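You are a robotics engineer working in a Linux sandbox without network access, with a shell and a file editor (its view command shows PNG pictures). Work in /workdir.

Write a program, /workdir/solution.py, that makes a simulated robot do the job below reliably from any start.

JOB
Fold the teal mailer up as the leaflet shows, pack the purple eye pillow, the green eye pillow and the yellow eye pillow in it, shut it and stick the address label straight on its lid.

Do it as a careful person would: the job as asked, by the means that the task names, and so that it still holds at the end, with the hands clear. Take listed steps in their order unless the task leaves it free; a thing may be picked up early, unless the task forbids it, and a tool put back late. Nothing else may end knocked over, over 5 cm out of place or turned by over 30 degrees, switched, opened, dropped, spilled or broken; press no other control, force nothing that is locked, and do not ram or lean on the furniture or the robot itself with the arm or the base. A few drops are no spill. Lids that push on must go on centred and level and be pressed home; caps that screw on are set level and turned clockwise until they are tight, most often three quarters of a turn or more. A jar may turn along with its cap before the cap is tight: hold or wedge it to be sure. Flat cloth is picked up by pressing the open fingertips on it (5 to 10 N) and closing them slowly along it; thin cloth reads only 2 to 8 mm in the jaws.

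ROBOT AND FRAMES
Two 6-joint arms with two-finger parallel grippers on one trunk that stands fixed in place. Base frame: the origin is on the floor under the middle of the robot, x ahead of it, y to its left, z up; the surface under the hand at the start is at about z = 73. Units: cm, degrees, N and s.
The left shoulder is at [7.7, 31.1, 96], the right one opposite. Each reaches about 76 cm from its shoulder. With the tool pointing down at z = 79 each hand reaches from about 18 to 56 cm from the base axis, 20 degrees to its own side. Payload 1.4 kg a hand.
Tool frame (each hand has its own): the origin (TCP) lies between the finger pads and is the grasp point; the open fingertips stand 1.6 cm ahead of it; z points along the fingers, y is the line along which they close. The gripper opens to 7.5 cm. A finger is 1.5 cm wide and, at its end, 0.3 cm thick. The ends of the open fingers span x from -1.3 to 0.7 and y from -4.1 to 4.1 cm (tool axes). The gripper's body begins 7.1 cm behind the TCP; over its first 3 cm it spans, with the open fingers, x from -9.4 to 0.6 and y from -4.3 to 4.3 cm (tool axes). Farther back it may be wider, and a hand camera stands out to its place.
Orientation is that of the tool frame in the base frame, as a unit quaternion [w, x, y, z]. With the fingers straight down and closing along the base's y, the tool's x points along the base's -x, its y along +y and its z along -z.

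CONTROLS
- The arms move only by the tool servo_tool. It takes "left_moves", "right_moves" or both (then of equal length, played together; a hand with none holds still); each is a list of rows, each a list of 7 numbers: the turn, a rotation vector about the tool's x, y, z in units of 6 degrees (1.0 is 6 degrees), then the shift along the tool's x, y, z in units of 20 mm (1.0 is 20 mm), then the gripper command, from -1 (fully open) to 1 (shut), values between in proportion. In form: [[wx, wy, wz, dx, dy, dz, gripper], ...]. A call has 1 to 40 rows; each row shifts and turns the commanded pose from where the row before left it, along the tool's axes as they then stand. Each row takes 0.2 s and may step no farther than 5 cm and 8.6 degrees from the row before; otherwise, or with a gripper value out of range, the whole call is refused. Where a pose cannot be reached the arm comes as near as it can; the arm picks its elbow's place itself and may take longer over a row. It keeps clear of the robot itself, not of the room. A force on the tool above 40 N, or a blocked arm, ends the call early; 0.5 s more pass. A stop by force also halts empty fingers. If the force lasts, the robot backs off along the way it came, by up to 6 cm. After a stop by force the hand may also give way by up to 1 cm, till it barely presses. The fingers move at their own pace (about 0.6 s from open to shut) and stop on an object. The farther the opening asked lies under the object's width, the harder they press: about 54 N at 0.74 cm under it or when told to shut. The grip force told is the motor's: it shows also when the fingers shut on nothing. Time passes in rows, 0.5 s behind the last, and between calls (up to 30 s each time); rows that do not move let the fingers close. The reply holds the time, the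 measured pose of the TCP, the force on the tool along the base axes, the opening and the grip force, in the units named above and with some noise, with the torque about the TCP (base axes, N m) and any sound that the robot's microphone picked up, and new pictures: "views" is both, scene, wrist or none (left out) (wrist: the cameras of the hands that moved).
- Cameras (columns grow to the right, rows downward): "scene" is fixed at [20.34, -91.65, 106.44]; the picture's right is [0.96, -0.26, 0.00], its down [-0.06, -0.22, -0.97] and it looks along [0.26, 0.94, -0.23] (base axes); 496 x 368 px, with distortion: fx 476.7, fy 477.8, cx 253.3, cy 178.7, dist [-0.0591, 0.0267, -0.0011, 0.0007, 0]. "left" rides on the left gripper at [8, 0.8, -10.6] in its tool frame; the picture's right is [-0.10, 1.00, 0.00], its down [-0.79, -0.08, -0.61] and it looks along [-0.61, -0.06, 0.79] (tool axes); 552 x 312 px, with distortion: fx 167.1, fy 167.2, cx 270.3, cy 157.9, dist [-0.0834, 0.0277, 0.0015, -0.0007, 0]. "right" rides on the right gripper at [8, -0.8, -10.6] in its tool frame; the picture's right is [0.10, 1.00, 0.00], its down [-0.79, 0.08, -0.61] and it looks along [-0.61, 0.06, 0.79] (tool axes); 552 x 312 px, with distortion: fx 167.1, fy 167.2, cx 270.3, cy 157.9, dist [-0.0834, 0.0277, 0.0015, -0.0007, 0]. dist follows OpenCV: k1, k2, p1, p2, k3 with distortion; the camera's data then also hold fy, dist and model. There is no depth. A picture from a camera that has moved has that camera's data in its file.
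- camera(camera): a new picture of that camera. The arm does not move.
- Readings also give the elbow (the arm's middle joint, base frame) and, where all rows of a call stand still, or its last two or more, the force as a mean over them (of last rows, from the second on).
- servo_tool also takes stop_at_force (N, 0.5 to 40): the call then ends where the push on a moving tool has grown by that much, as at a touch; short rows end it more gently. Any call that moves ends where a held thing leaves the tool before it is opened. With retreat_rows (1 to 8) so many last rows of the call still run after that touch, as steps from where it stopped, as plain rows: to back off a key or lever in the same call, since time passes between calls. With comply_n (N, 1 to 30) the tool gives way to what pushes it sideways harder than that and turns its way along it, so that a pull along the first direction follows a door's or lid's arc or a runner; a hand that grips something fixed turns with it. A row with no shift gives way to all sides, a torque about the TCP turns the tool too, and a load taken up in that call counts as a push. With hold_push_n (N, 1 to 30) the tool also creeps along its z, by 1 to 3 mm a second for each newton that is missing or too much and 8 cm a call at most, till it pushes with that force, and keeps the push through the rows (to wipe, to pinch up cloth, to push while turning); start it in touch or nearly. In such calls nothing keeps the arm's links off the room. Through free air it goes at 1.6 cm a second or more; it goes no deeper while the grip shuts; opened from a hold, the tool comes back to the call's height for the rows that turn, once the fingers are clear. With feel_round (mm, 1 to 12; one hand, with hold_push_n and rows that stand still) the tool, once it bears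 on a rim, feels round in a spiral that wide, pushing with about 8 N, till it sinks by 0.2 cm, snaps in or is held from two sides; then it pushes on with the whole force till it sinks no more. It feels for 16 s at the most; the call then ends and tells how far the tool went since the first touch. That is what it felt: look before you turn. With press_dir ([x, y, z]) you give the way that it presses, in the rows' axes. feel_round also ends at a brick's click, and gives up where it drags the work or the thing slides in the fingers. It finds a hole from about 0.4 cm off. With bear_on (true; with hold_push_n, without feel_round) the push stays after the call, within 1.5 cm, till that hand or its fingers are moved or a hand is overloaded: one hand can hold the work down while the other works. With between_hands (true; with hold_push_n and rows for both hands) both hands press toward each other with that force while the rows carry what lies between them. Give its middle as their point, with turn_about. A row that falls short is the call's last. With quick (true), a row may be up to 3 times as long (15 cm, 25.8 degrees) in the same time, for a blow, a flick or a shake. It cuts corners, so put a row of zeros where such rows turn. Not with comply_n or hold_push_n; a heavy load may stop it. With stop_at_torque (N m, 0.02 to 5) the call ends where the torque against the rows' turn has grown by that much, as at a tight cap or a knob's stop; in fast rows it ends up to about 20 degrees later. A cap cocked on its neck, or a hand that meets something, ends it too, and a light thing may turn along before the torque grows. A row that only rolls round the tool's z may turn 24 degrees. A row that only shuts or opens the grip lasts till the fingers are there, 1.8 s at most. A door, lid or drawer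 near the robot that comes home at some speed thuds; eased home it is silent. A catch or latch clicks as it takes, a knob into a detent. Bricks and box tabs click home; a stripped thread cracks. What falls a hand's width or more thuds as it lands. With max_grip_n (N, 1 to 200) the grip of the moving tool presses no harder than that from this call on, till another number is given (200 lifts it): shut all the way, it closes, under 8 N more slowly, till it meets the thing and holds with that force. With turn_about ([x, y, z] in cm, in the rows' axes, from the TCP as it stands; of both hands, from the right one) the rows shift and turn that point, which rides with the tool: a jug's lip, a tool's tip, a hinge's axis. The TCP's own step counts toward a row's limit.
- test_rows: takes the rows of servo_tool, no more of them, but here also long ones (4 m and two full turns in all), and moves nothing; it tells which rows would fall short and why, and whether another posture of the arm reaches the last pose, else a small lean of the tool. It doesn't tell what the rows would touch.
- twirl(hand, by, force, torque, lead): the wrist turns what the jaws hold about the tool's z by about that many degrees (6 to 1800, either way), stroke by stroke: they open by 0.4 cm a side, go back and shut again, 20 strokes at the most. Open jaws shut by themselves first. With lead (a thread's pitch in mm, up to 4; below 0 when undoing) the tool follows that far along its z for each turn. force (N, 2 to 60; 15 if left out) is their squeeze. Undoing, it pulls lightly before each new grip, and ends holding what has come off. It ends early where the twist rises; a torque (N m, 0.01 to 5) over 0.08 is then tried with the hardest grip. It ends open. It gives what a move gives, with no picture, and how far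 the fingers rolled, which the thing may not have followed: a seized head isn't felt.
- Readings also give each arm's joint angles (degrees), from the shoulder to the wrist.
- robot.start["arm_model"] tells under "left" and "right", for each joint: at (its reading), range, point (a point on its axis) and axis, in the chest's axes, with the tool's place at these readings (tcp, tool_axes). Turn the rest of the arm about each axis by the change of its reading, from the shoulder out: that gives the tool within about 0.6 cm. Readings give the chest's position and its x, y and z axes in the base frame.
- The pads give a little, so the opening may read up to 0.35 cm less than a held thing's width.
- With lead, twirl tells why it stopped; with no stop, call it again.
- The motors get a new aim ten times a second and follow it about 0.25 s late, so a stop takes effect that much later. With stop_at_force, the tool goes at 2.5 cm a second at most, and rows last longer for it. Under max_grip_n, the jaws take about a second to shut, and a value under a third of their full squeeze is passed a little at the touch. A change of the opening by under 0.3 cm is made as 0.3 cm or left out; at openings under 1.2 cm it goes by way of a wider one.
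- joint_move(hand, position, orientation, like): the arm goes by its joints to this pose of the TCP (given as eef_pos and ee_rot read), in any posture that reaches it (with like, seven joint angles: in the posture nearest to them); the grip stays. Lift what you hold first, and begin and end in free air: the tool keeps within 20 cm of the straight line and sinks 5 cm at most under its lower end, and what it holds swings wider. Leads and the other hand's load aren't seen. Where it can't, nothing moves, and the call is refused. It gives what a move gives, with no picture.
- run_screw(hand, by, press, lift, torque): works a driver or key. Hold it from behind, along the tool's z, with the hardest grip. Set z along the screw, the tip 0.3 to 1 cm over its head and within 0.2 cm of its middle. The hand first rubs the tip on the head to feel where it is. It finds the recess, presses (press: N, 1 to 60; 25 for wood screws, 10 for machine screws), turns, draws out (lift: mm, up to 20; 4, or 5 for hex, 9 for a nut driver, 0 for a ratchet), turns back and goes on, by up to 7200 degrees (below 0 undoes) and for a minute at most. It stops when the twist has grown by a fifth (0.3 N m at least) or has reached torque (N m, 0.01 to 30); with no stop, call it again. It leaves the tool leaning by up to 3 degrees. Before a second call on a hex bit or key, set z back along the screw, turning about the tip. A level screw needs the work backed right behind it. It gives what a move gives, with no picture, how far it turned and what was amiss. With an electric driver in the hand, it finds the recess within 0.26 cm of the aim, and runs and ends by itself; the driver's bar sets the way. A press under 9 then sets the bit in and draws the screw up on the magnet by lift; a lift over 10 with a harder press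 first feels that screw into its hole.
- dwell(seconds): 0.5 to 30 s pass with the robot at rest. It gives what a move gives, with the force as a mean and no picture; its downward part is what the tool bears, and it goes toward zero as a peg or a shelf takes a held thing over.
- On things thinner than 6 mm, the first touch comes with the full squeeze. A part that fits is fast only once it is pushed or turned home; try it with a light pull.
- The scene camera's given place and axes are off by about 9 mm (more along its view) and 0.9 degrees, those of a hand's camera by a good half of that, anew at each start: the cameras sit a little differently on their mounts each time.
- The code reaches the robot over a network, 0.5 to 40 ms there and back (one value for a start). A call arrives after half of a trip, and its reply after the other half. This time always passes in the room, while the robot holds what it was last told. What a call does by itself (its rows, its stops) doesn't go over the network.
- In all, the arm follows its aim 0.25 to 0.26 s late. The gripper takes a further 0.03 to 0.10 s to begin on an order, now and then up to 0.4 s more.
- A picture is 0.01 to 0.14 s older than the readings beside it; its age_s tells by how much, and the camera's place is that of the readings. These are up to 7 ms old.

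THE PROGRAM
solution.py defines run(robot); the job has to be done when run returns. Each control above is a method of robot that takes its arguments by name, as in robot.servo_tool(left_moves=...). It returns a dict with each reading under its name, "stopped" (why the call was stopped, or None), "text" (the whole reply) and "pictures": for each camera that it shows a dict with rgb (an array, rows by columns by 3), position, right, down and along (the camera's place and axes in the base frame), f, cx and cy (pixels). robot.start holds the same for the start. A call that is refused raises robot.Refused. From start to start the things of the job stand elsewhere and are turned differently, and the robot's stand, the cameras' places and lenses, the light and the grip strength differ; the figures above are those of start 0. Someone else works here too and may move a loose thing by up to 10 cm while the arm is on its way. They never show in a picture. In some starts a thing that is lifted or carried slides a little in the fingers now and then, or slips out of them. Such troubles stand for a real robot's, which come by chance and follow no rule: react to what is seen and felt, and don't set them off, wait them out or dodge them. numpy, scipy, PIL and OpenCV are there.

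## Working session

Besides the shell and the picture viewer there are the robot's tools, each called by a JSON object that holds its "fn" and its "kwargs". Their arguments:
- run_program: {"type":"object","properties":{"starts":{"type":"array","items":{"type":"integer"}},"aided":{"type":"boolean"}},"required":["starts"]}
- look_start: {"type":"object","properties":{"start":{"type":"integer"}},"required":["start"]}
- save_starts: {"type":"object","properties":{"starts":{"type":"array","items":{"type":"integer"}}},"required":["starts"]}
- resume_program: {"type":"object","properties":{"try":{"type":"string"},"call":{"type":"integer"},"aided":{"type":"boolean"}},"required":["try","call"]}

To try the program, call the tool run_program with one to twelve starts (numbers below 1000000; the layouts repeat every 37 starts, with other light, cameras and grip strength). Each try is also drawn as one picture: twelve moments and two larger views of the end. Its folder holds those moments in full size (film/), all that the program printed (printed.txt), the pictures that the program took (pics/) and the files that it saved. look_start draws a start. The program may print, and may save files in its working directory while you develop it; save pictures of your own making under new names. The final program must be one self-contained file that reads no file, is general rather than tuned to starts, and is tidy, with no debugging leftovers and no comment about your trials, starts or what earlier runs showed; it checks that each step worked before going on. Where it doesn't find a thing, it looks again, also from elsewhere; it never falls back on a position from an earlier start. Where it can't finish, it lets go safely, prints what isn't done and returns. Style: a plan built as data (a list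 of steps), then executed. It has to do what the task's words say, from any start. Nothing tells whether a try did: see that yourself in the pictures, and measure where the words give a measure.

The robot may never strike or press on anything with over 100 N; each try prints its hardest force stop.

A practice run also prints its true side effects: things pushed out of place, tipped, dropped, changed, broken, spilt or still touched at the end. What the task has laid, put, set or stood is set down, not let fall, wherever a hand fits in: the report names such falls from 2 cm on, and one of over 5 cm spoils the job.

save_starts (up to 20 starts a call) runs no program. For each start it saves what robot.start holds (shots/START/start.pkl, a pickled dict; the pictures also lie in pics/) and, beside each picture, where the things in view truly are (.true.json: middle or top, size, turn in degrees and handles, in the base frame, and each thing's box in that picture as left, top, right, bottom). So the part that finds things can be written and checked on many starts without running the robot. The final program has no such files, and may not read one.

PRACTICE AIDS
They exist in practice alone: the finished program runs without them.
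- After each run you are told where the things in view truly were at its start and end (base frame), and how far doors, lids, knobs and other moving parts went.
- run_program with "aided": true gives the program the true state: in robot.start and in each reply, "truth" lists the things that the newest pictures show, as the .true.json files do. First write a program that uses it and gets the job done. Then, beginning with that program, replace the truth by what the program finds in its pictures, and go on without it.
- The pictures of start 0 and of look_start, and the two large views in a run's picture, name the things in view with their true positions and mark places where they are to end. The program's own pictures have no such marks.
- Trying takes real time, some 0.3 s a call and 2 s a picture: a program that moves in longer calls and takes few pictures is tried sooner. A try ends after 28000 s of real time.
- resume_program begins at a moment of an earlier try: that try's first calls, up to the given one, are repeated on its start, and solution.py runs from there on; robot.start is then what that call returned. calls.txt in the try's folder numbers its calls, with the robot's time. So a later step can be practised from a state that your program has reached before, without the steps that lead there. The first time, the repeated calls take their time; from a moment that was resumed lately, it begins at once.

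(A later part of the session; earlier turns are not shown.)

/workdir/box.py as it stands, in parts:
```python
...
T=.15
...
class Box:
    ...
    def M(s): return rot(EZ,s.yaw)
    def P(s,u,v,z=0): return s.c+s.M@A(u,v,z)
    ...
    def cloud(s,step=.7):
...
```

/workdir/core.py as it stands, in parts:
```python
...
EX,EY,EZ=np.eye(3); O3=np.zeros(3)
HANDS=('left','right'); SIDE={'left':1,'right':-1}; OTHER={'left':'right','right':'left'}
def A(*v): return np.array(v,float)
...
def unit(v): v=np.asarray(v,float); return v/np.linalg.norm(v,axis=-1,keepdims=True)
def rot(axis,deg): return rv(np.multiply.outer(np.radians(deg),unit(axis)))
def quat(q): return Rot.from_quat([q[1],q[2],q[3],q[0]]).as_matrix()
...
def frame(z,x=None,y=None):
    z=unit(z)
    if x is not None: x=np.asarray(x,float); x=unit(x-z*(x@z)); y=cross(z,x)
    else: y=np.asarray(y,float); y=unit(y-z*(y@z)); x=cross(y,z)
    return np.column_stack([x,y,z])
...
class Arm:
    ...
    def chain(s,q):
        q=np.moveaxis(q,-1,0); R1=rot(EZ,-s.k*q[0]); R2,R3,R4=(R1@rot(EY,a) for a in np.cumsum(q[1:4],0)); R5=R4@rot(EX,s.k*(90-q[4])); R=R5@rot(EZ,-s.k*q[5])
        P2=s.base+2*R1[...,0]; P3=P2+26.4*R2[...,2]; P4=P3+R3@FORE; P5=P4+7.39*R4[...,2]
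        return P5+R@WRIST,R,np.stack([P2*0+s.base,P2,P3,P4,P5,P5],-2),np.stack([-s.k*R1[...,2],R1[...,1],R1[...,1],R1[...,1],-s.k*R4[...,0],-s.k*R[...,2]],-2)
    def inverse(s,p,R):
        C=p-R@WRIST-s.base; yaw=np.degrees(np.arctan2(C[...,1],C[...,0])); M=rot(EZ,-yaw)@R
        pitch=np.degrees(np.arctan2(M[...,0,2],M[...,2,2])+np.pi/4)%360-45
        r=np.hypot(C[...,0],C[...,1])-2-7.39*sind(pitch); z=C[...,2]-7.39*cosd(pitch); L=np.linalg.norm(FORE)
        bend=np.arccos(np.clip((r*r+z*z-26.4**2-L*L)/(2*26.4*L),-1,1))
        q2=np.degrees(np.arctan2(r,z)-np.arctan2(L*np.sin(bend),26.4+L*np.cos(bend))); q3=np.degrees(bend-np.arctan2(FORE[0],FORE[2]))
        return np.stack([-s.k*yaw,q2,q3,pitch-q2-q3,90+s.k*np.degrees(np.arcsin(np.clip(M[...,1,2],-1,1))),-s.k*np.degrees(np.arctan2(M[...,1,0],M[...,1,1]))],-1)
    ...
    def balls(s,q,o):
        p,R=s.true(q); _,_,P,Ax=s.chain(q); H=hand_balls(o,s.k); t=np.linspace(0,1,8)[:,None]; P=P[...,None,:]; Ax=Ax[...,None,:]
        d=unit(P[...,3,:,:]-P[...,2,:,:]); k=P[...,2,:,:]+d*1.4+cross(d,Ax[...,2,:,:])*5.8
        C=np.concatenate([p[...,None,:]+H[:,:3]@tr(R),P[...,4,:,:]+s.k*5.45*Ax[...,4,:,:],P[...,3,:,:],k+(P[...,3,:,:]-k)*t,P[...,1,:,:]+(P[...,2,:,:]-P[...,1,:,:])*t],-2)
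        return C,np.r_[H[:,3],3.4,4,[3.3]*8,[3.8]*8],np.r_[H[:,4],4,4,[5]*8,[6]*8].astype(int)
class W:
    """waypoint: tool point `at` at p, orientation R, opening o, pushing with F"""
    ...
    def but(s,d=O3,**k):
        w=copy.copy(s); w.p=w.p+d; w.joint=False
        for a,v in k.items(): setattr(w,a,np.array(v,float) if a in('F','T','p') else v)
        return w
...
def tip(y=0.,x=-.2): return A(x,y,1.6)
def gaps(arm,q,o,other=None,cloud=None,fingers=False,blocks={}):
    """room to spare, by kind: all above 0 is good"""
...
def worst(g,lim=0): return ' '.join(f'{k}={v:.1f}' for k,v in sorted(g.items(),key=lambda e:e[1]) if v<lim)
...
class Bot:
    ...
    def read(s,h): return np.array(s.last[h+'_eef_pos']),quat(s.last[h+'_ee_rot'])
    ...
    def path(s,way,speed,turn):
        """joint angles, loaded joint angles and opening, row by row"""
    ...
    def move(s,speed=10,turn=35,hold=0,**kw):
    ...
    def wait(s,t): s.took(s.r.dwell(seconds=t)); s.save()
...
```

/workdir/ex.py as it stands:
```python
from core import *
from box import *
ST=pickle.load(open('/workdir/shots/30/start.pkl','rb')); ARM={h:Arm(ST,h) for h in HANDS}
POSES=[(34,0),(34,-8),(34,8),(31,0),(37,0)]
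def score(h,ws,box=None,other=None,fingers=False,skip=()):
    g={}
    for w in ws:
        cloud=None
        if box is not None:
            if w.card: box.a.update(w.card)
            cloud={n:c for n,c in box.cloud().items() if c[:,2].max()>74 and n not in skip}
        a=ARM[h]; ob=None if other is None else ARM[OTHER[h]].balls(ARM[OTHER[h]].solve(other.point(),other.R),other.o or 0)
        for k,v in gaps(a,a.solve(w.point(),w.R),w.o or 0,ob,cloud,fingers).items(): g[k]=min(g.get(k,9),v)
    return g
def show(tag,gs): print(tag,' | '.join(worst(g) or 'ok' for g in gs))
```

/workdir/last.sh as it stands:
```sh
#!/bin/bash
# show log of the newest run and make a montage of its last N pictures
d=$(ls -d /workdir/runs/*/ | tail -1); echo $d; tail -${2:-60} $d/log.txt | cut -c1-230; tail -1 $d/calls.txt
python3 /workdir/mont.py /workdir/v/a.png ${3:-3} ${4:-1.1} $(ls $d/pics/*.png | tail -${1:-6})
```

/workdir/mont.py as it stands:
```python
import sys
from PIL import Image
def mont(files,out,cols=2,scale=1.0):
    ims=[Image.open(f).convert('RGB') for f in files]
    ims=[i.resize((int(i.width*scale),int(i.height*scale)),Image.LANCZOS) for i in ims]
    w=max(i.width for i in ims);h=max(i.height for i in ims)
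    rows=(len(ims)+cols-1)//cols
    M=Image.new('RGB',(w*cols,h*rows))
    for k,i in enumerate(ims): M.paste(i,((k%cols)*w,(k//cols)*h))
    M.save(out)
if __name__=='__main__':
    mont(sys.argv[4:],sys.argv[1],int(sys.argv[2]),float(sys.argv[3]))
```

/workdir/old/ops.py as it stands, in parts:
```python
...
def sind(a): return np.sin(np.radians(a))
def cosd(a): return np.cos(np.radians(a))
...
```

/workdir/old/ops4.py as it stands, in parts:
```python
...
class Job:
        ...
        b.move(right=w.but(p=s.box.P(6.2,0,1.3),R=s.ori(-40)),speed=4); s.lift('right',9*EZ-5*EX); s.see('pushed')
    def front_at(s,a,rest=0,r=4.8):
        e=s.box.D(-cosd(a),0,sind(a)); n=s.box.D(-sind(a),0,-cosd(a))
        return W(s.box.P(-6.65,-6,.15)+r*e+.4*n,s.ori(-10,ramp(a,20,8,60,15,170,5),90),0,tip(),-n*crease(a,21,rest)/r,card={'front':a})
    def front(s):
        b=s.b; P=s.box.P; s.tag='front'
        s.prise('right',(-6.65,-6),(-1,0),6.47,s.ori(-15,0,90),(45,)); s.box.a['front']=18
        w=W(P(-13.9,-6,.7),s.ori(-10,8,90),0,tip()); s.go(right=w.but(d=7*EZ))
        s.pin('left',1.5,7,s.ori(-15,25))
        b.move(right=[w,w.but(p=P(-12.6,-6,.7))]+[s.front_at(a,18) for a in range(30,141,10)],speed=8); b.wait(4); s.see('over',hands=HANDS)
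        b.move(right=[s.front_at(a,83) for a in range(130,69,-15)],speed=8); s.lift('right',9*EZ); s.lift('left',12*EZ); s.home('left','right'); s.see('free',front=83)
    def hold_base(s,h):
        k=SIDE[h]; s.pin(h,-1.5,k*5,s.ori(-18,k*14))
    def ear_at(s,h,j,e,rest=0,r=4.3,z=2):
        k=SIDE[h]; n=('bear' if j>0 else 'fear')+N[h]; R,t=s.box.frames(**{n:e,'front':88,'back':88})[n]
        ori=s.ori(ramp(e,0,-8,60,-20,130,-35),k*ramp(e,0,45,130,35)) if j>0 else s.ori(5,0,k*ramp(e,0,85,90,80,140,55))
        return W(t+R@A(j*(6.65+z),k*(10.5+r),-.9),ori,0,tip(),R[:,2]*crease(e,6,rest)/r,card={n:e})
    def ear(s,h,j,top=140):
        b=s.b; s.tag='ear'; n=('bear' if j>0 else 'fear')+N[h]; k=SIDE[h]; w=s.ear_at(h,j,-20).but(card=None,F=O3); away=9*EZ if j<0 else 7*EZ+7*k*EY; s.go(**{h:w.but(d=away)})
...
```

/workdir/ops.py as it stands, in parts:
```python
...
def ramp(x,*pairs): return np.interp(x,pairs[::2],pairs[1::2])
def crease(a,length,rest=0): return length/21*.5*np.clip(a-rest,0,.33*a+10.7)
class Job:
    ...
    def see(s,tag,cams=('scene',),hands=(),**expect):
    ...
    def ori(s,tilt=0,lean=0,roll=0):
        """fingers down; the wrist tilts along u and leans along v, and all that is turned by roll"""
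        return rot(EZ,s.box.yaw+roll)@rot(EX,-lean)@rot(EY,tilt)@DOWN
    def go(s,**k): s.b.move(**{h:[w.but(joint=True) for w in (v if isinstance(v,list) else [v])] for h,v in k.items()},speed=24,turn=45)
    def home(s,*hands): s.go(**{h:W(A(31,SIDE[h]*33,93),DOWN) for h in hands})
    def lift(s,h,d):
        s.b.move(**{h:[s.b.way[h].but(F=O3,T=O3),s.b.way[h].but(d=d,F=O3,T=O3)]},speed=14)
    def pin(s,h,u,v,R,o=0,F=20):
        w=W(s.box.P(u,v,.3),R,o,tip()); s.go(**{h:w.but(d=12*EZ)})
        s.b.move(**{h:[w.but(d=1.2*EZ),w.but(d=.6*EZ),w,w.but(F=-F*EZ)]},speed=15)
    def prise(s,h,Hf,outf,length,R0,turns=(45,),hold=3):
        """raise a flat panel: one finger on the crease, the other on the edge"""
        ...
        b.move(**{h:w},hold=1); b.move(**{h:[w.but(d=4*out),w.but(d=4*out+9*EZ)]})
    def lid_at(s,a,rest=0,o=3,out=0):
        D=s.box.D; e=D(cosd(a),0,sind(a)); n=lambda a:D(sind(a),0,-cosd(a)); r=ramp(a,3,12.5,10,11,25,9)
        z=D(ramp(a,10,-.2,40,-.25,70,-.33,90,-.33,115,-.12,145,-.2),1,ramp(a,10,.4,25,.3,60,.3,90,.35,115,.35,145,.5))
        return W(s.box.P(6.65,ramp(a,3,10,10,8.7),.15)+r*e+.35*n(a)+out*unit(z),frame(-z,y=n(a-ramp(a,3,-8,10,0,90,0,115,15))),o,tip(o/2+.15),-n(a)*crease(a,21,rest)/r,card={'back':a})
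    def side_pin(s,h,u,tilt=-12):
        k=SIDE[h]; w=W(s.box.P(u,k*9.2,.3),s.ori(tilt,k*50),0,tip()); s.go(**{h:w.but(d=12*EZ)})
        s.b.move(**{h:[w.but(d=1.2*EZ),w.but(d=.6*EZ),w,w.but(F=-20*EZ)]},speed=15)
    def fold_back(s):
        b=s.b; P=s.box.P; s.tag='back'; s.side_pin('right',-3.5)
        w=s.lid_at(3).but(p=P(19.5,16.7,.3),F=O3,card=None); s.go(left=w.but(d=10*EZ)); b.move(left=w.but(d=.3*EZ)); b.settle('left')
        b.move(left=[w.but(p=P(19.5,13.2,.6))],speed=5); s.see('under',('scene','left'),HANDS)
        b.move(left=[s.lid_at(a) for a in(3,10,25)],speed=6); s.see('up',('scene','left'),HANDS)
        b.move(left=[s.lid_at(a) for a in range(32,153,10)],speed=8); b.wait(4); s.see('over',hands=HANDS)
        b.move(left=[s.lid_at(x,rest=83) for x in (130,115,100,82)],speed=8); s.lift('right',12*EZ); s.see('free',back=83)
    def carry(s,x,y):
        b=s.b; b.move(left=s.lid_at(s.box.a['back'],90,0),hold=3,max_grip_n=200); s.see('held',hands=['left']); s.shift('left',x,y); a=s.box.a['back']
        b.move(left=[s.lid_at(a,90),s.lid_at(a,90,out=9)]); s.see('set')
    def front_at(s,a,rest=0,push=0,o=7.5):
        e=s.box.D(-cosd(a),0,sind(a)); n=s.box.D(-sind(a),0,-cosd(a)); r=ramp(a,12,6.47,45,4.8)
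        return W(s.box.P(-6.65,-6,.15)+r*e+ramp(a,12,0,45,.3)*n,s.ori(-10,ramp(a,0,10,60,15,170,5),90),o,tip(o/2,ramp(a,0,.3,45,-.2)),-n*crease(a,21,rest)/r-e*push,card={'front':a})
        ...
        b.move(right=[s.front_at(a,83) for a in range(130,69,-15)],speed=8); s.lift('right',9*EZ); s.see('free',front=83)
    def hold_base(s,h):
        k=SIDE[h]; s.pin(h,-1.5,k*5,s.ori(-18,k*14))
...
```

```bash
cd /workdir && python3 - <<'E'
s=open('ops.py').read()
a=s.index("    def lid_at("); b=s.index("    def side_pin(")
s=s[:a]+'''    def lid_at(s,a,rest=0,o=None,out=0):
        D=s.box.D; e=D(cosd(a),0,sind(a)); n=lambda a:D(sind(a),0,-cosd(a)); r=ramp(a,8,12,25,9); o=(.7 if a<60 else 2.5) if o is None else o
        z=D(ramp(a,10,-.2,40,-.25,70,-.3,90,-.3,115,-.12,145,-.2),1,ramp(a,10,.4,25,.3,60,.25,90,.3,115,.35,145,.5))
        return W(s.box.P(6.65,ramp(a,8,10.5,25,8.6),.15)+r*e+.3*n(a)+out*unit(z),frame(-z,y=n(a-ramp(a,90,0,115,15))),o,tip(o/2+.15),-n(a)*crease(a,21,rest)/r,card={'back':a})
'''+s[b:]
a=s.index("    def fold_back("); b=s.index("    def carry(")
s=s[:a]+'''    def fold_back(s):
        b=s.b; P=s.box.P; s.tag='back'; s.side_pin('right',-3.5)
        w=s.lid_at(3,o=3).but(p=P(19,16.7,.4),F=O3,card=None); s.go(left=w.but(d=10*EZ))
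        b.move(left=[w,w.but(p=P(19,11,.4))],speed=6); s.see('under',('scene','left'),HANDS)
        b.move(left=s.lid_at(8),hold=3); s.see('caged',('scene','left'),HANDS)
        b.move(left=[s.lid_at(a) for a in(16,25,35,45,55)],speed=6); s.see('up',('scene','left'),HANDS)
        b.move(left=[s.lid_at(a) for a in range(62,153,10)],speed=8); b.wait(4); s.see('over',hands=HANDS)
        b.move(left=[s.lid_at(x,rest=83) for x in (130,115,100,82)],speed=8); s.lift('right',12*EZ); s.see('free',back=83)
'''+s[b:]
a=s.index("    def front_at("); b=s.index("    def hold_base(")
s=s[:a]+'''    def front_at(s,a,rest=0,r=4.8):
        e=s.box.D(-cosd(a),0,sind(a)); n=s.box.D(-sind(a),0,-cosd(a))
        return W(s.box.P(-6.65,-6,.15)+r*e+.4*n,s.ori(-10,ramp(a,20,15,60,15,170,5),90),0,tip(),-n*crease(a,21,rest)/r,card={'front':a})
    def tab_at(s,a,o=0,out=0,toe=45):
        Ra=s.box.M@rot(EY,a); e=-Ra[:,0]; d=Ra@A(0,-cosd(toe),sind(toe)); psi=ramp(a,0,-12,15,0,30,10,60,25)
        return W(s.box.P(-6.65,-10.5,.15)+3.4*e+2.6*d-out*s.box.D(0,1),frame(-(d*cosd(psi)+e*sind(psi)),y=Ra@A(0,sind(toe),cosd(toe))),o,tip(),Ra[:,2]*crease(a,21)/3.4*(o==0),card={'front':a})
    def front(s):
        b=s.b; P=s.box.P; s.tag='front'
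        s.prise('right',(-9.5,-10.5),(0,-1),6.02,s.ori(0),(50,)); s.box.a['fearR']=22
        s.go(right=s.tab_at(0,3.6,4).but(d=7*EZ)); s.pin('left',0.5,6,s.ori(-22,25))
        b.move(right=[s.tab_at(0,3.6,4),s.tab_at(0,3.6)]); b.move(right=s.tab_at(0),hold=4,max_grip_n=15); s.see('tab',hands=HANDS)
        b.move(right=[s.tab_at(a) for a in range(10,71,10)],speed=5); b.wait(3); s.see('raised',hands=HANDS)
        b.move(right=[s.tab_at(40).but(F=O3)]); b.move(right=[s.tab_at(40,3.6),s.tab_at(40,3.6,5).but(d=2*EZ)],max_grip_n=200); s.see('let go')
        w=s.front_at(20,40).but(p=P(-14,-6,1.5),card=None); s.go(right=[b.way['right'].but(d=6*EZ,card=None),w.but(d=8*EZ)])
        b.move(right=[w]+[s.front_at(a,33) for a in range(30,141,10)],speed=8); b.wait(4); s.see('over',hands=HANDS)
        b.move(right=[s.front_at(a,83) for a in range(130,69,-15)],speed=8); s.lift('right',9*EZ); s.see('free',front=83)
'''+s[b:]
open('ops.py','w').write(s)
E
cat > solution.py <<'E'
import sys; sys.path.insert(0,'/workdir')
from ops import *
def run(robot):
    j=Job(robot); b=j.b; D=j.box.D; P=j.box.P
    j.fold_back()
    if j.box.a['back']<60: return
    j.carry(40.5,0); j.home('left'); j.front()
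E
python3 mock.py 30 032 38; grep -n "s.ori(" old/*.py solution.py | grep prise | head -5; sed -n 1,14p runs/032_start30/log.txt | cut -c1-150
```

```text
back left [56. 18. 73.] {} pillow2:finger=-0.8 table:plate=-0.2
under left [55. 12. 75.] {'back': 8} pillow2:plate=-0.3 table:plate=-0.0
up left [43. 10. 82.] {'back': 92} wingL:plate=-0.2
up left [42. 10. 82.] {'back': 102} wingL:plate=-0.3
up left [40. 10. 82.] {'back': 112} wingL:plate=-0.2
up left [38. 10. 80.] {'back': 132} wingL:plate=-0.1
over left [38. 10. 80.] {'back': 130} wingL:plate=-0.0
over left [42. 10. 82.] {'back': 100} wingL:plate=-0.4
held left [49.  9. 82.] {'back': 83} wingL:plate=-1.2
tab right [ 32. -12.  77.] {'front': 40} innerR:plate=-0.1
tab right [ 33. -12.  77.] {'front': 50} innerR:plate=-0.3
tab right [ 34. -12.  77.] {'front': 60} innerR:plate=-0.5
tab right [ 34. -12.  77.] {'front': 70} innerR:plate=-1.7 feeder:wrist=-1.0
raised right [ 32. -12.  77.] {'front': 40} innerR:plate=-0.1
dry run: 35 calls 91 s
old/ops.py:49:        w,B,axis=s.prise(h,s.box.P(0,k*17.9),D(0,k),6.37,s.ori(-tilt),55)
old/ops4.py:119:        s.prise('right',(-6.65,-6),(-1,0),6.47,s.ori(-15,0,90),(45,)); s.box.a['front']=18
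    settle right [-0.09  0.12 -0.09] [0.01 0.01 0.2 ]
  pinch 6.51 6.37 [-0.01  0.45  0.1 ]
  pinch 5.82 6.37 [-0.08 -0.06  0.13]
[prised] t=33.9 n=1 [36.7, -0.7, 73.2] -88.0 0 riw=26
  choose handle (45, -15, -4.5) 
[handle] t=39.3 n=2 [36.6, -0.1, 73.2] -88.0 0 riw=41 rwt=3
     right err [-0.04  0.42  0.2 ] [1.2 0.1 0. ] push [-0.5 -2.1  0.8] o 0.21 55.7 q [ -8.  30. 140.  -1.  45.  -1.]
[moved] t=40.5 n=3 [36.7, 1.7, 73.2] -90.0 0 riw=41 rwt=4
     right err [0.07 0.23 0.25] [ 0.9 -0.1 -0.1] push [-0.1 -0.5 -0.5] o 0.21 55.6 q [ -3.  27. 146. -11.  47.   8.]
[free] t=43.5 n=4 [36.7, 1.7, 73.2] -90.0 0 riw=29 rwt=1
    settle left [-0.11  0.   -0.02] [ 0.15 -0.02  0.22]
  pinch 5.61 5.34 [-0.58 -0.23 -0.23]
[prised] t=63.8 n=5 [36.8, 1.8, 73.2] -90.0 0 llwg=14 riw=29 rwt=1
  touch -0.02
```

```bash
cd /workdir && python3 - <<'E'
s=open('ops.py').read()
a=s.index("    def front_at("); b=s.index("    def hold_base(")
s=s[:a]+'''    def front_at(s,a,rest=0,r=4.8):
        e=s.box.D(-cosd(a),0,sind(a)); n=s.box.D(-sind(a),0,-cosd(a))
        return W(s.box.P(-6.65,6,.15)+r*e+.4*n,s.ori(-10,-ramp(a,20,15,60,15,170,5),-90),0,tip(),-n*crease(a,21,rest)/r,card={'front':a})
    def tab_at(s,a,o=0,out=0,toe=45):
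        Ra=s.box.M@rot(EY,a); e=-Ra[:,0]; d=Ra@A(0,cosd(toe),sind(toe)); psi=ramp(a,0,-12,15,0,30,10,60,25)
        return W(s.box.P(-6.65,10.5+out,.15)+3.4*e+2.6*d,frame(-(d*cosd(psi)+e*sind(psi)),y=Ra@A(0,sind(toe),-cosd(toe))),o,tip(),Ra[:,2]*crease(a,21)/3.4*(o==0),card={'front':a})
    def front(s):
        b=s.b; P=s.box.P; s.tag='front'
        s.prise('left',(-9.5,10.5),(0,1),6.02,s.ori(0),(50,)); s.box.a['fearL']=22
        s.go(left=s.tab_at(0,3.6,4).but(d=7*EZ)); s.pin('right',0.5,-6,s.ori(-22,-25))
        b.move(left=[s.tab_at(0,3.6,4),s.tab_at(0,3.6)]); b.move(left=s.tab_at(0),hold=4,max_grip_n=15); s.see('tab',hands=HANDS)
        b.move(left=[s.tab_at(a) for a in range(10,71,10)],speed=5); b.wait(3); s.see('raised',hands=HANDS)
        b.move(left=[s.tab_at(40).but(F=O3)]); b.move(left=[s.tab_at(40,3.6),s.tab_at(40,3.6,5).but(d=2*EZ)],max_grip_n=200); s.see('let go')
        w=s.front_at(20,40).but(p=P(-14,6,1.5),card=None); s.go(left=[b.way['left'].but(d=6*EZ,card=None),w.but(d=8*EZ)])
        b.move(left=[w]+[s.front_at(a,33) for a in range(30,141,10)],speed=8); b.wait(4); s.see('over',hands=HANDS)
        b.move(left=[s.front_at(a,83) for a in range(130,69,-15)],speed=8); s.lift('left',9*EZ); s.see('free',front=83)
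'''+s[b:]
open('ops.py','w').write(s)
E
sed -i "s/j.home('left'); j.front()/j.home('right'); j.front()/" solution.py; python3 mock.py 30 032 38 | tail -n +10
```

```text
dry run: 35 calls 93 s
```

{"fn": "resume_program", "kwargs": {"try": "032_start30", "call": 38, "aided": true}}

```text
start 30: the program ran to its end; ended at 167 s after 57 calls; force stops 0; side effects: order box is still touched; picture: runs/041_start30/film.png
truly, at the start (base frame, cm): teal mailer middle [36.7, -0.6, 73.1], turned -88.0 degrees; eye pillow middle [27.8, 32.5, 73.9], turned 168.0 degrees; teal mailer inside top [37.1, -0.6, 73.3], turned -88.0 degrees; eye pillow middle [40.8, 34.3, 73.9], turned -74.0 degrees; eye pillow middle [60.6, 27.5, 73.9], turned 162.0 degrees; address label middle [46.6, -32.0, 80.5], turned -115.0 degrees; foam insert middle [36.7, 53.5, 75.3], turned -89.0 degrees; teal mailer front wall middle [26.8, -1.0, 73.1], turned to 0.0 degrees (shut 90.0, open 0.0); teal mailer right front ear middle [27.5, -14.5, 73.1], turned to -0.0 degrees (shut 90.0, open 0.0); gift tray middle [36.7, 72.0, 75.1], turned -90.0 degrees; teal mailer right outer wall middle [37.3, -14.7, 73.1], turned to 0.0 degrees (shut 90.0, open 0.0); teal mailer left front ear middle [26.3, 12.4, 73.1], turned to -0.0 degrees (shut 90.0, open 0.0); teal mailer right wall top middle [37.4, -18.3, 73.1], turned to 0.0 degrees (shut 90.0, open 0.0); teal mailer left outer wall middle [36.1, 13.5, 73.1], turned to 0.0 degrees (shut 90.0, open 0.0); teal mailer back wall middle [46.6, -0.2, 73.1], turned to -0.0 degrees (shut 90.0, open 0.0); teal mailer right inner wall middle [37.6, -21.8, 73.1], turned to 0.0 degrees (shut 90.0, open 0.0)
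truly, at the end (base frame, cm): teal mailer middle [41.1, -0.3, 73.1], turned -88.0 degrees; eye pillow middle [27.8, 32.5, 73.9], turned 168.0 degrees; teal mailer inside top [41.5, -0.3, 73.3], turned -88.0 degrees; eye pillow middle [40.8, 34.3, 73.9], turned -74.0 degrees; eye pillow middle [61.0, 22.6, 73.9], turned 163.0 degrees; address label middle [46.6, -32.0, 80.5], turned -115.0 degrees; teal mailer right outer wall middle [41.5, -14.4, 73.2], turned to 0.5 degrees (shut 90.0, open 0.0); teal mailer right front ear middle [33.1, -14.1, 75.7], turned to 1.0 degrees (shut 90.0, open 0.0); teal mailer front wall middle [32.5, -0.6, 75.8], turned to 54.5 degrees (shut 90.0, open 0.0); teal mailer back wall middle [48.8, 0.0, 76.2], turned to 70.2 degrees (shut 90.0, open 0.0); teal mailer right back ear middle [49.3, -13.5, 76.1], turned to -1.1 degrees (shut 90.0, open 0.0); teal mailer right wall top middle [41.7, -18.0, 73.2], turned to 0.8 degrees (shut 90.0, open 0.0); teal mailer left front ear middle [33.1, 12.7, 76.4], turned to 23.6 degrees (shut 90.0, open 0.0); teal mailer right inner wall middle [41.8, -21.1, 74.8], turned to 28.6 degrees (shut 90.0, open 0.0); teal mailer right lid wing middle [52.8, -12.0, 85.4], turned to -8.3 degrees (shut 90.0, open 0.0); teal mailer lid middle [52.0, 0.1, 85.4], turned to 0.6 degrees (shut 90.0, open 0.0)
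truly, parts that move: teal mailer front wall turns from 90 (shut) to 0 (open) degrees: 0 at the start, 0 to 96.6 on the way, 54.5 at the end; teal mailer right front ear turns from 90 (shut) to 0 (open) degrees: -0 at the start, -0 to 3 on the way, 1 at the end; teal mailer right outer wall turns from 90 (shut) to 0 (open) degrees: 0 at the start, 0 to 3.5 on the way, 0.5 at the end; teal mailer left front ear turns from 90 (shut) to 0 (open) degrees: -0 at the start, -0 to 48.5 on the way, 23.6 at the end; teal mailer right wall top turns from 90 (shut) to 0 (open) degrees: 0 at the start, 0 to 1.1 on the way, 0.8 at the end; teal mailer left outer wall turns from 90 (shut) to 0 (open) degrees: 0 at the start, -0.8 to 0.3 on the way, 0.1 at the end; teal mailer back wall turns from 90 (shut) to 0 (open) degrees: -0 at the start, -0.1 to 88.3 on the way, 70.2 at the end; teal mailer right inner wall turns from 90 (shut) to 0 (open) degrees: 0 at the start, 0 to 29.1 on the way, 28.6 at the end
```

```bash
cd /workdir && ./last.sh 12 60 4 0.7 | cut -c1-170
```

```text
/workdir/runs/041_start30/
resumed True
[under] t=73.7 n=2 [36.9, 1.8, 73.1] -91.0 0 bw=2 llwg=21 riw=29 rwt=1
     left err [0.67 0.5  0.72] [-0.2 -1.7  0.4] push [-0.1 -2.2 -1.4] o 2.99 0.0 q [-1. 69. 74.  5. 25. 29.]
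     right err [-0.34 -0.14 -0.5 ] [-1.1  1.6 -0.6] push [  0.3   0.5 -19.5] o 0.0 42.2 q [ 18.  40. 141. -33.  52.  33.]
[caged] t=75.1 n=4 [37.0, 1.7, 73.1] -91.0 0 bw=4 llwg=23 l=2 riw=29 rwt=1
     left err [ 0.43  0.43 -0.  ] [ 0.7 -0.9  0.7] push [-0.2 -1.6  0.6] o 0.62 0.2 q [ 0. 69. 74.  6. 25. 23.]
     right err [-0.35 -0.15 -0.48] [-1.1  1.6 -0.6] push [  0.3   0.6 -19.7] o 0.0 42.1 q [ 18.  40. 141. -33.  52.  33.]
[up] t=77.8 n=6 [36.8, 1.8, 73.7] -90.0 3 bw=38 llwg=28 l=8 rfe=3 riw=29 row=4 rwt=1
     left err [1.44 1.12 0.06] [ 1.4 -1.6  3.3] push [-2.7 -3.4  0.8] o 0.69 4.2 q [  3.  45. 117. -39.  27.   1.]
     right err [-0.38 -0.09 -0.42] [-0.8  1.8 -0.5] push [  0.4   0.6 -19.9] o 0.0 42.0 q [ 18.  40. 141. -33.  52.  34.]
[over] t=86.9 n=7 [36.5, 1.8, 73.1] -89.0 0 lbe=-2 llwg=20 rbe=-2 rfe=1 riw=29 rlwg=-21 rwt=1
     left err [1.18 0.79 1.35] [-0.8 -4.5  1.3] push [  4.3 -12.8 -13.8] o 2.58 6.0 q [ 11.  31. 160. -57.  36. -89.]
     right err [-0.42 -0.12 -0.48] [-0.8  1.9 -0.5] push [  0.3   0.4 -19.6] o 0.0 42.3 q [ 18.  40. 141. -33.  51.  33.]
[free] t=92.4 n=8 [36.5, 1.8, 73.1] -89.0 0 bw=82 lbe=-1 llwg=18 l=1 rbe=-1 rfe=1 rlwg=-8
[held] t=93.7 n=9 [39.9, -0.3, 73.2] -73.0 0 bw=84 lbe=-1 llwg=1 l=4 rfe=1
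     left err [ 0.09 -0.16  0.51] [-0.8 -0.8 -0.6] push [ 0.5 -0.  -1.5] o 0.23 56.4 q [  6.  32. 137. -49.  28. -24.]
[moved] t=95.8 n=10 [41.2, 0.2, 73.2] -88.0 0 bw=86 lbe=-1 l=2 rfe=1
     left err [ 0.13 -0.08  0.69] [-1.1 -1.1 -0.5] push [ 0.5 -1.2 -1.8] o 0.23 55.9 q [  6.  43. 104.   8.  16. -61.]
[set] t=99.0 n=11 [39.8, -0.4, 73.1] -82.0 0 lbe=-1 llwg=12 l=1 rfe=1
    settle left [-0.21  0.02 -0.05] [ 0.17  0.05 -0.07]
    settle left [-0.21  0.16 -0.16] [0.38 0.19 0.04]
    settle left [-0.1   0.02 -0.09] [ 0.28  0.06 -0.08]
  pinch 6.23 6.02 [ 0.08 -0.06 -0.01]
[prised] t=126.0 n=12 [39.8, -0.5, 73.1] -83.0 0 bw=72 lbe=-1 lfe=19 llwg=12 riw=29
[tab] t=138.3 n=13 [39.8, -0.5, 73.1] -83.0 0 bw=72 lfe=44 rbe=-1 rfe=1
     left err [-0.11 -0.12 -0.04] [-0.1  0.3  0.1] push [ 0.1 -0.2 -0.1] o 0.25 19.7 q [ 13.  35. 134.   4.  44.  20.]
     right err [-0.66 -0.13 -0.29] [-0.5  1.3  0.1] push [  0.6   1.  -21.8] o 0.0 42.5 q [ 27.  37. 120.  -7.  78.  25.]
[raised] t=145.2 n=14 [40.0, -0.4, 73.1] -83.0 0 bw=72 fw=56 lfe=46 rbe=-1
     left err [ 0.09  0.29 -0.22] [-0.8 -3.2 -1.8] push [ 4.4 -0.5  2. ] o 0.41 16.7 q [  8.  51. 107.  43.  44.  41.]
     right err [-0.56 -0.09 -0.28] [-0.4  1.   0. ] push [  0.4   0.8 -21.4] o 0.0 41.9 q [ 27.  37. 120.  -7.  78.  25.]
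[let go] t=148.6 n=15 [40.0, -0.4, 73.1] -83.0 0 bw=72 fw=29 lfe=25 rbe=-1
[over] t=163.4 n=16 [40.8, -0.3, 73.2] -87.0 0 bw=70 fw=97 lfe=24 rbe=-1 riw=29
     left err [-1.7   0.25  0.15] [ 0.6  3.2 -0.4] push [ 7.2  0.3 -9.1] o 0.0 42.3 q [ 45.  31. 111.  26.  88. -36.]
     right err [-0.31 -0.06 -0.3 ] [-0.2  0.6 -0.1] push [ -0.1   0.4 -20.3] o 0.0 42.1 q [ 27.  38. 120.  -7.  78.  25.]
[free] t=166.5 n=17 [41.1, -0.3, 73.1] -88.0 0 bw=70 fw=54 lfe=24 rbe=-1 riw=29 rlwg=-8
95 166.5 s camera
```

View /workdir/v/a.png

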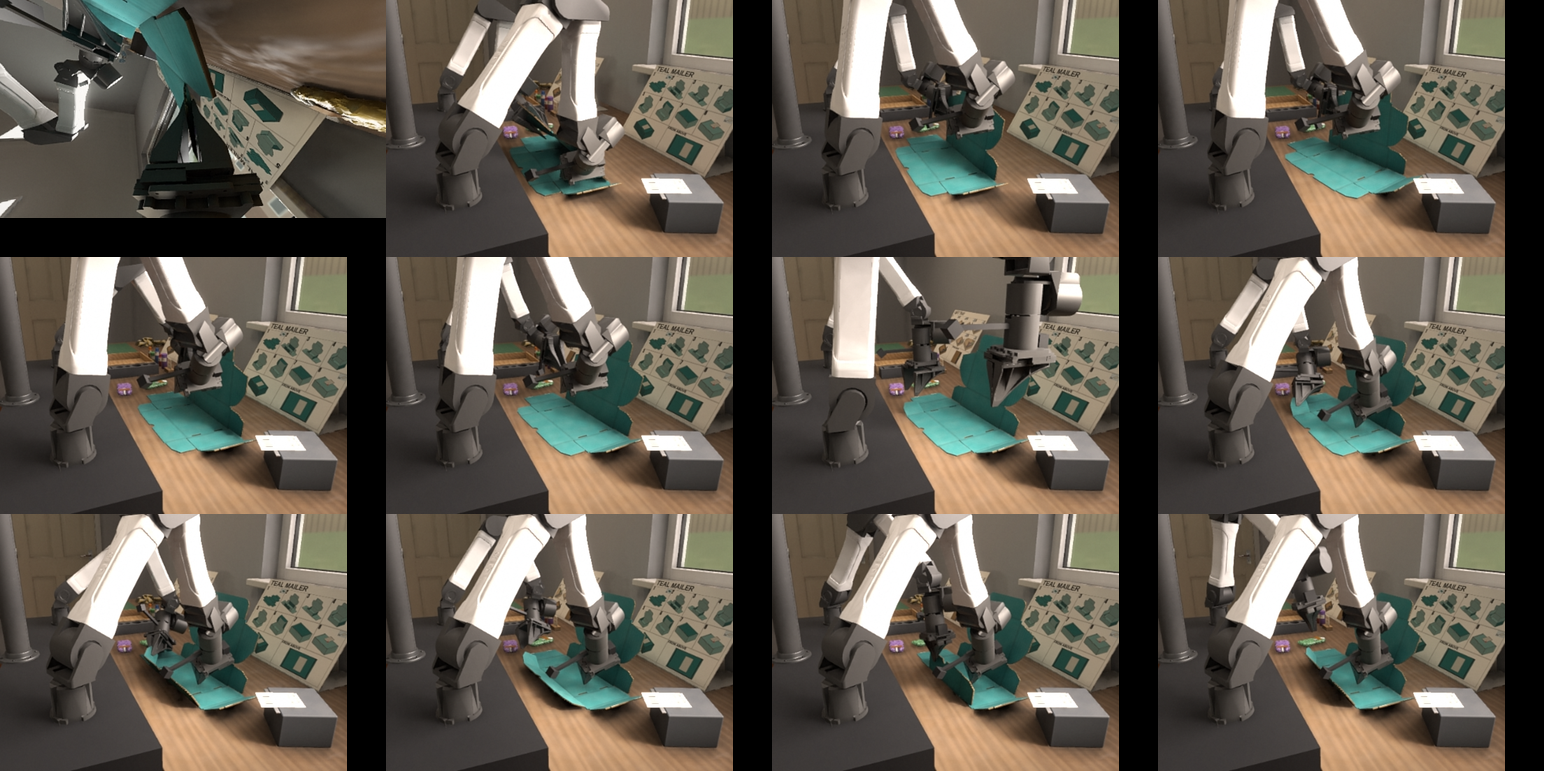

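```bash
cd /workdir && cat > /tmp/q.py <<'E'
import sys; sys.path.insert(0,'/workdir')
from ops import *
np.set_printoptions(precision=1,suppress=True,linewidth=200)
d=glob.glob('/workdir/runs/'+sys.argv[1]+'*')[0]; t=float(sys.argv[2])
e=min(pickle.load(open(d+'/state2.pkl','rb'))[::-1],key=lambda e:abs(e['last']['clock']-t)); box=e['mem']['box']; print(e['last']['clock'],{k:round(v) for k,v in box.a.items() if abs(v)>2})
for kv in sys.argv[3:]: k,v=kv.split('='); box.a[k]=float(v)
B={}
for h in HANDS:
    a=e['arm'][h]; q=a.inverse(np.array(e['last'][h+'_eef_pos']),quat(e['last'][h+'_ee_rot'])); B[h]=(a,q,e['last'][h+'_opening'])
for h in HANDS:
    a,q,o=B[h]; a2,q2,o2=B[OTHER[h]]; C,r,n=a.balls(q,o)
    print(h,e['last'][h+'_ft_force'],e['last'][h+'_torque'],worst(gaps(a,q,o,a2.balls(q2,o2),box.cloud(),True,e['mem']['blocks']),1.2))
    print('  lowest',{NAMES[i]:(box.M.T@(C[n==i][(C[n==i][:,2]-r[n==i]).argmin()]-box.c)).round(1).tolist() for i in range(5)})
E
python3 /tmp/q.py 041 86.9 back=135 lid=5; ls runs/041_start30/pics | head -20; python3 mont.py v/a.png 2 1.6 runs/041_start30/pics/*_scene.png 2>/dev/null; python3 mont.py v/a.png 2 1.5 $(ls runs/041_start30/pics/*.png | sed -n '7p;16p')
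```

```text
86.9 {'back': 38, 'lid': 8, 'bearL': -2, 'wingL': 20, 'bearR': -2, 'innerR': 29, 'wingR': -21}
left [-0.2, 12.3, 10.0] [-0.6, -0.2, -0.26] wingL:finger=-0.9 lid:finger=-0.5 back:finger=0.9
  lowest {'finger': [-1.2, 10.3, 3.8], 'plate': [-5.4, 18.9, 7.2], 'motor': [-6.3, 19.8, 13.0], 'camera': [3.4, 24.6, 5.9], 'wrist': [-4.7, 23.3, 19.4]}
right [0.1, -2.4, 20.3] [0.38, 0.05, -0.07] wingR:plate=-1.1 base:finger=-0.7 outerR:finger=-0.3 innerR:plate=0.6 table:plate=1.2 bearR:finger=1.2
  lowest {'finger': [-4.3, -9.5, -0.2], 'plate': [-5.3, -19.0, 4.0], 'motor': [-2.5, -20.0, 9.0], 'camera': [-15.0, -17.6, 6.6], 'wrist': [0.7, -21.5, 15.3]}
052_scene.json
052_scene.png
058_scene.json
058_scene.png
059_left.json
059_left.png
061_scene.json
061_scene.png
062_left.json
062_left.png
064_scene.json
064_scene.png
065_left.json
065_left.png
069_scene.json
069_scene.png
073_scene.json
073_scene.png
075_scene.json
075_scene.png
```

View /workdir/v/a.png

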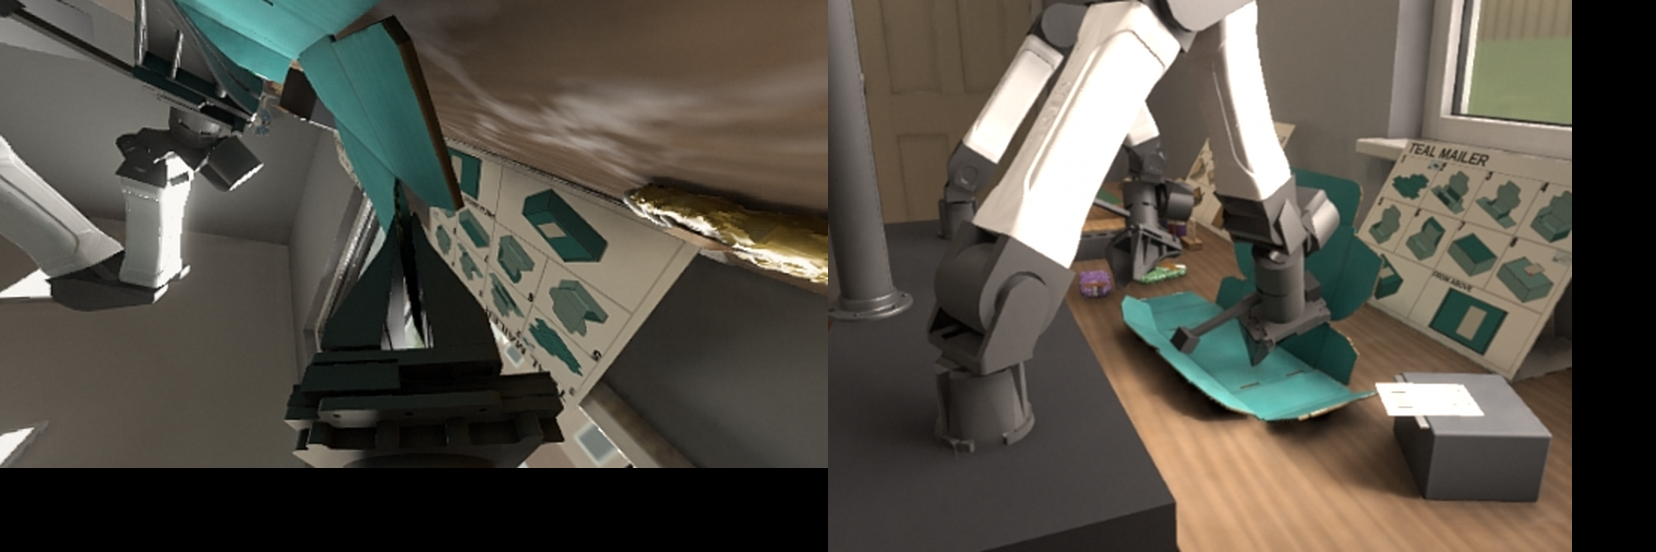

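```bash
cd /workdir && python3 -c "
import cv2,numpy as np
a=[cv2.resize(cv2.imread('runs/041_start30/pics/%s_scene.png'%n)[60:330,60:360],None,fx=2.6,fy=2.6,interpolation=cv2.INTER_CUBIC) for n in('069','093')]
cv2.imwrite('v/a.png',np.hstack(a))" 2>&1 | tail -1; ls runs/041_start30/pics/*scene.png | tail -4
```

```text
TypeError: 'NoneType' object is not subscriptable
runs/041_start30/pics/106_scene.png
runs/041_start30/pics/109_scene.png
runs/041_start30/pics/114_scene.png
runs/041_start30/pics/117_scene.png
```

```bash
cd /workdir && cat > crop.py <<'E'
import cv2,numpy as np,sys,glob
d=sorted(glob.glob('/workdir/runs/'+(sys.argv[1] if sys.argv[1]!='.' else '')+'*'))[-1]; fs=sorted(glob.glob(d+'/pics/*.png')); k=float(sys.argv[2]); cols=int(sys.argv[3]); T=[]
for n in sys.argv[4:]:
    f=fs[int(n)-(int(n)>0)]; im=cv2.imread(f)
    if 'scene' in f: im=im[80:340,90:420]
    else: im=cv2.resize(im[:,78:474],(330,260),interpolation=cv2.INTER_AREA)
    im=cv2.resize(im,None,fx=k,fy=k,interpolation=cv2.INTER_CUBIC); cv2.putText(im,n,(5,18),0,.6,(0,255,255),2); T.append(im)
T+=[T[0]*0]*(-len(T)%cols); cv2.imwrite('/workdir/v/a.png',np.vstack([np.hstack(T[i:i+cols]) for i in range(0,len(T),cols)]))
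E
python3 crop.py 041 2 2 7 16
```

```text
(no output)
```

View /workdir/v/a.png

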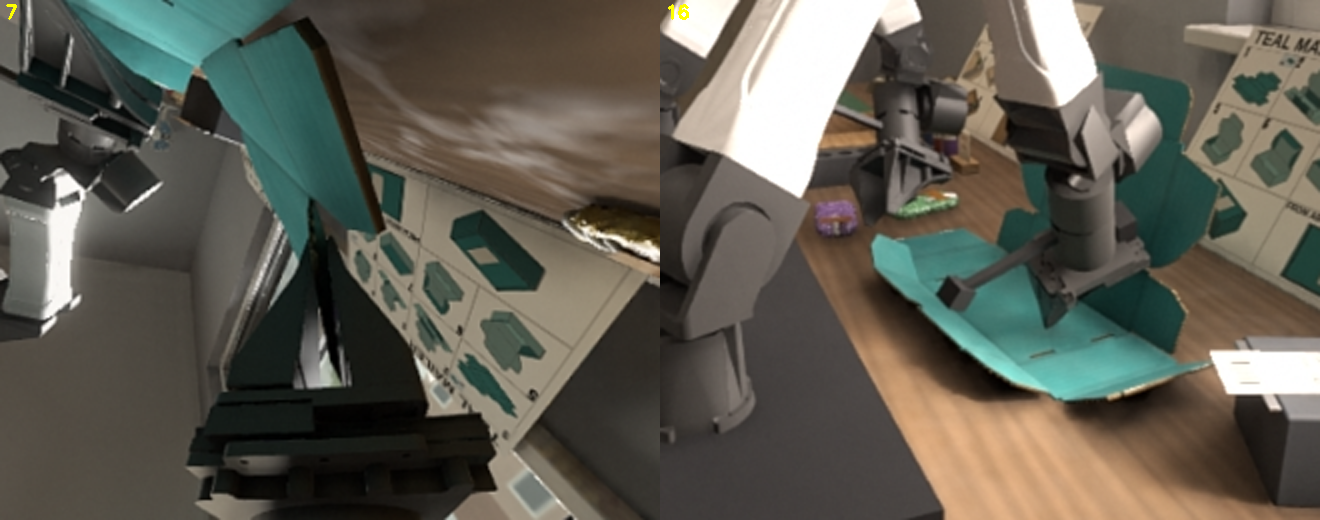

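```bash
cd /workdir && sed -i 's/f=fs\[int(n)-(int(n)>0)\]/f=fs[int(n)]/' crop.py && python3 crop.py 041 2 2 7 16
```

```text
(no output)
```

View /workdir/v/a.png

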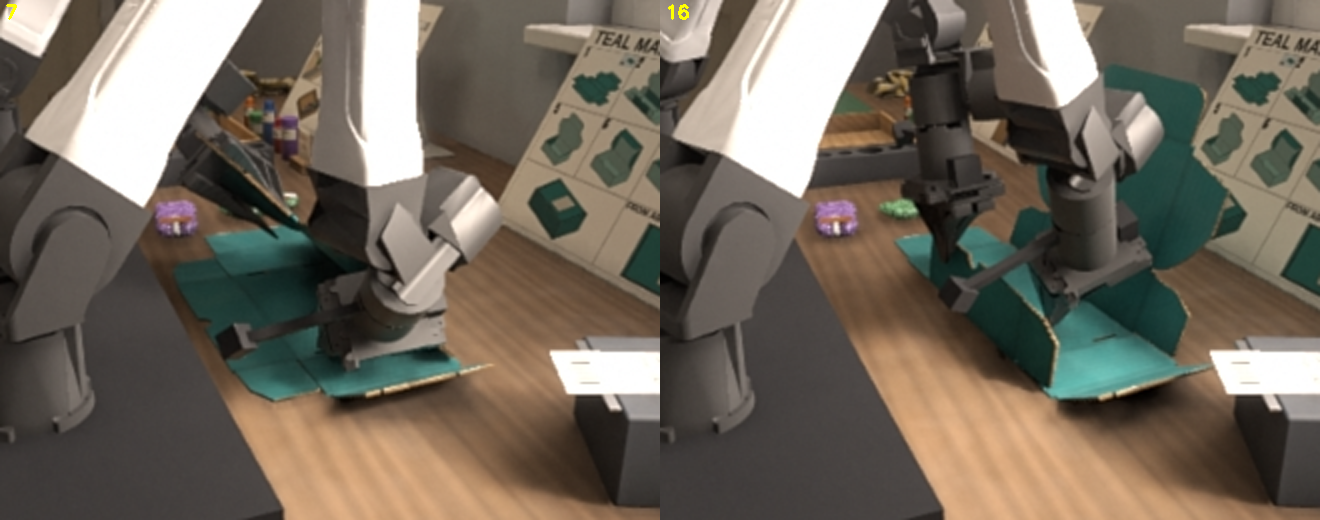

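```bash
cd /workdir && cat >> /tmp/q.py <<'E'
for h in HANDS:
    a,q,o=B[h]; qc=a.inverse(*e['cmd'][h]); print(h,'lag',qc-q,'torque',np.radians(qc-q)*KP,'q',q,e['last'][h+'_joint angles'])
    p,R,P,Ax=a.chain(q); print(P)
E
python3 /tmp/q.py 041 86.9 back=127 lid=12 | head -12
```

```text
86.9 {'back': 38, 'lid': 8, 'bearL': -2, 'wingL': 20, 'bearR': -2, 'innerR': 29, 'wingR': -21}
left [-0.2, 12.3, 10.0] [-0.6, -0.2, -0.26] wingL:finger=-0.6 lid:finger=0.1 back:finger=1.2
  lowest {'finger': [-1.2, 10.3, 3.8], 'plate': [-5.4, 18.9, 7.2], 'motor': [-6.3, 19.8, 13.0], 'camera': [3.4, 24.6, 5.9], 'wrist': [-4.7, 23.3, 19.4]}
right [0.1, -2.4, 20.3] [0.38, 0.05, -0.07] wingR:plate=-0.8 base:finger=-0.7 outerR:finger=-0.3 innerR:plate=0.6 table:plate=1.2
  lowest {'finger': [-4.3, -9.5, -0.2], 'plate': [-5.3, -19.0, 4.0], 'motor': [-2.5, -20.0, 9.0], 'camera': [-15.0, -17.6, 6.6], 'wrist': [0.7, -21.5, 15.3]}
left lag [2.5 2.2 0.1 7.4 1.1 1.6] torque [3.4 3.1 0.1 1.3 0.2 0.3] q [ 11.   30.6 160.2 -57.2  35.9 -88.9] [11.1, 30.5, 0.0, 160.2, -57.2, 36.0, -88.8]
[[  6.   30.   96. ]
 [  8.   29.6  96. ]
 [ 21.1  27.  118.7]
 [ 22.4  26.8  93.5]
 [ 27.7  25.7  88.4]
 [ 27.7  25.7  88.4]]
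```

```bash
cd /workdir && cat > /tmp/e4.py <<'E'
import sys; sys.path.insert(0,'/workdir')
from ex import *
def way(bx,a,psi,toe):
    Ra=rot(EY,a); e=-Ra[:,0]; d=Ra@A(0,cosd(toe),sind(toe))
    return W(bx.P(-6.65,10.5,.15)+3.6*e+2.2*d,frame(-(d*cosd(psi)+e*sind(psi)),y=Ra@A(0,sind(toe),-cosd(toe))),0,tip())
for POS in([(40.5,-4),(40.5,4)],[(42.5,-4),(42.5,4)]):
  print(POS)
  for a in(0,10,20,30,45,60,75):
    print(a,end=' ')
    for toe in (0,10,20,25,30):
      r=[]
      for psi in range(-40,60,5):
        g={}
        for x,y in POS:
            for k,val in score('left',[way(Box((x,y),0),a,psi,toe)],None).items(): g[k]=min(g.get(k,9),val+(1.2 if 'shelf' in k else .6 if 'table' in k else 0))
        r.append((min(g.values()),psi,worst(g)))
      ok=[x[1] for x in r if x[0]>0]
      print(' toe',toe,(min(ok),max(ok)) if ok else max(r)[1:],end=';')
    print()
E
python3 /tmp/e4.py | cut -c1-260
```

```text
[(40.5, -4), (40.5, 4)]
0  toe 0 (-20, 'table:wrist=-9.3 q4=-8.6'); toe 10 (5, 'table:plate=-3.1'); toe 20 (5, 'table:plate=-0.9'); toe 25 (0, 10); toe 30 (-15, 10);
10  toe 0 (5, 'q4=-11.8 table:wrist=-9.1 table:plate=-5.9'); toe 10 (15, 'table:plate=-3.1 q4=-2.6 shelf:camera=-0.1'); toe 20 (15, 'table:plate=-0.6'); toe 25 (10, 15); toe 30 (-5, 15);
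20  toe 0 (10, 'q4=-10.1 table:wrist=-6.3 table:plate=-5.9 q5=-0.6'); toe 10 (20, 'table:plate=-2.8 q4=-1.3 shelf:camera=-0.0'); toe 20 (25, 'shelf:camera=-0.2'); toe 25 (15, 25); toe 30 (5, 25);
30  toe 0 (10, 'q4=-7.4 table:plate=-6.0 q5=-0.0'); toe 10 (30, 'table:plate=-1.6 q4=-1.0 shelf:camera=-0.1'); toe 20 (25, 35); toe 25 (20, 35); toe 30 (10, 40);
45  toe 0 (55, 'q4=-2.9'); toe 10 (40, 55); toe 20 (30, 55); toe 25 (20, 55); toe 30 (15, 55);
60  toe 0 (45, 55); toe 10 (35, 55); toe 20 (30, 55); toe 25 (25, 55); toe 30 (25, 55);
75  toe 0 (35, 55); toe 10 (35, 55); toe 20 (30, 55); toe 25 (30, 55); toe 30 (25, 55);
[(42.5, -4), (42.5, 4)]
0  toe 0 (-5, 'table:wrist=-9.3 q4=-9.2 table:plate=-5.4'); toe 10 (5, 'table:plate=-3.1'); toe 20 (5, 'table:plate=-0.9'); toe 25 (0, 20); toe 30 (-15, 20);
10  toe 0 (5, 'q4=-10.1 table:wrist=-9.1 table:plate=-5.9'); toe 10 (15, 'table:plate=-3.1 q4=-0.5'); toe 20 (25, 25); toe 25 (10, 30); toe 30 (-5, 30);
20  toe 0 (10, 'q4=-8.3 table:plate=-5.9 q5=-0.7'); toe 10 (25, 'table:plate=-2.4 q4=-2.0'); toe 20 (25, 35); toe 25 (15, 40); toe 30 (5, 40);
30  toe 0 (15, 'q4=-5.6 table:plate=-5.5'); toe 10 (35, 'table:plate=-1.0 q4=-0.7'); toe 20 (25, 55); toe 25 (20, 55); toe 30 (10, 55);
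45  toe 0 (55, 'q4=-0.4'); toe 10 (40, 55); toe 20 (30, 55); toe 25 (20, 55); toe 30 (15, 55);
60  toe 0 (45, 55); toe 10 (35, 55); toe 20 (30, 55); toe 25 (25, 55); toe 30 (25, 55);
75  toe 0 (35, 55); toe 10 (35, 55); toe 20 (30, 55); toe 25 (30, 55); toe 30 (25, 55);
```

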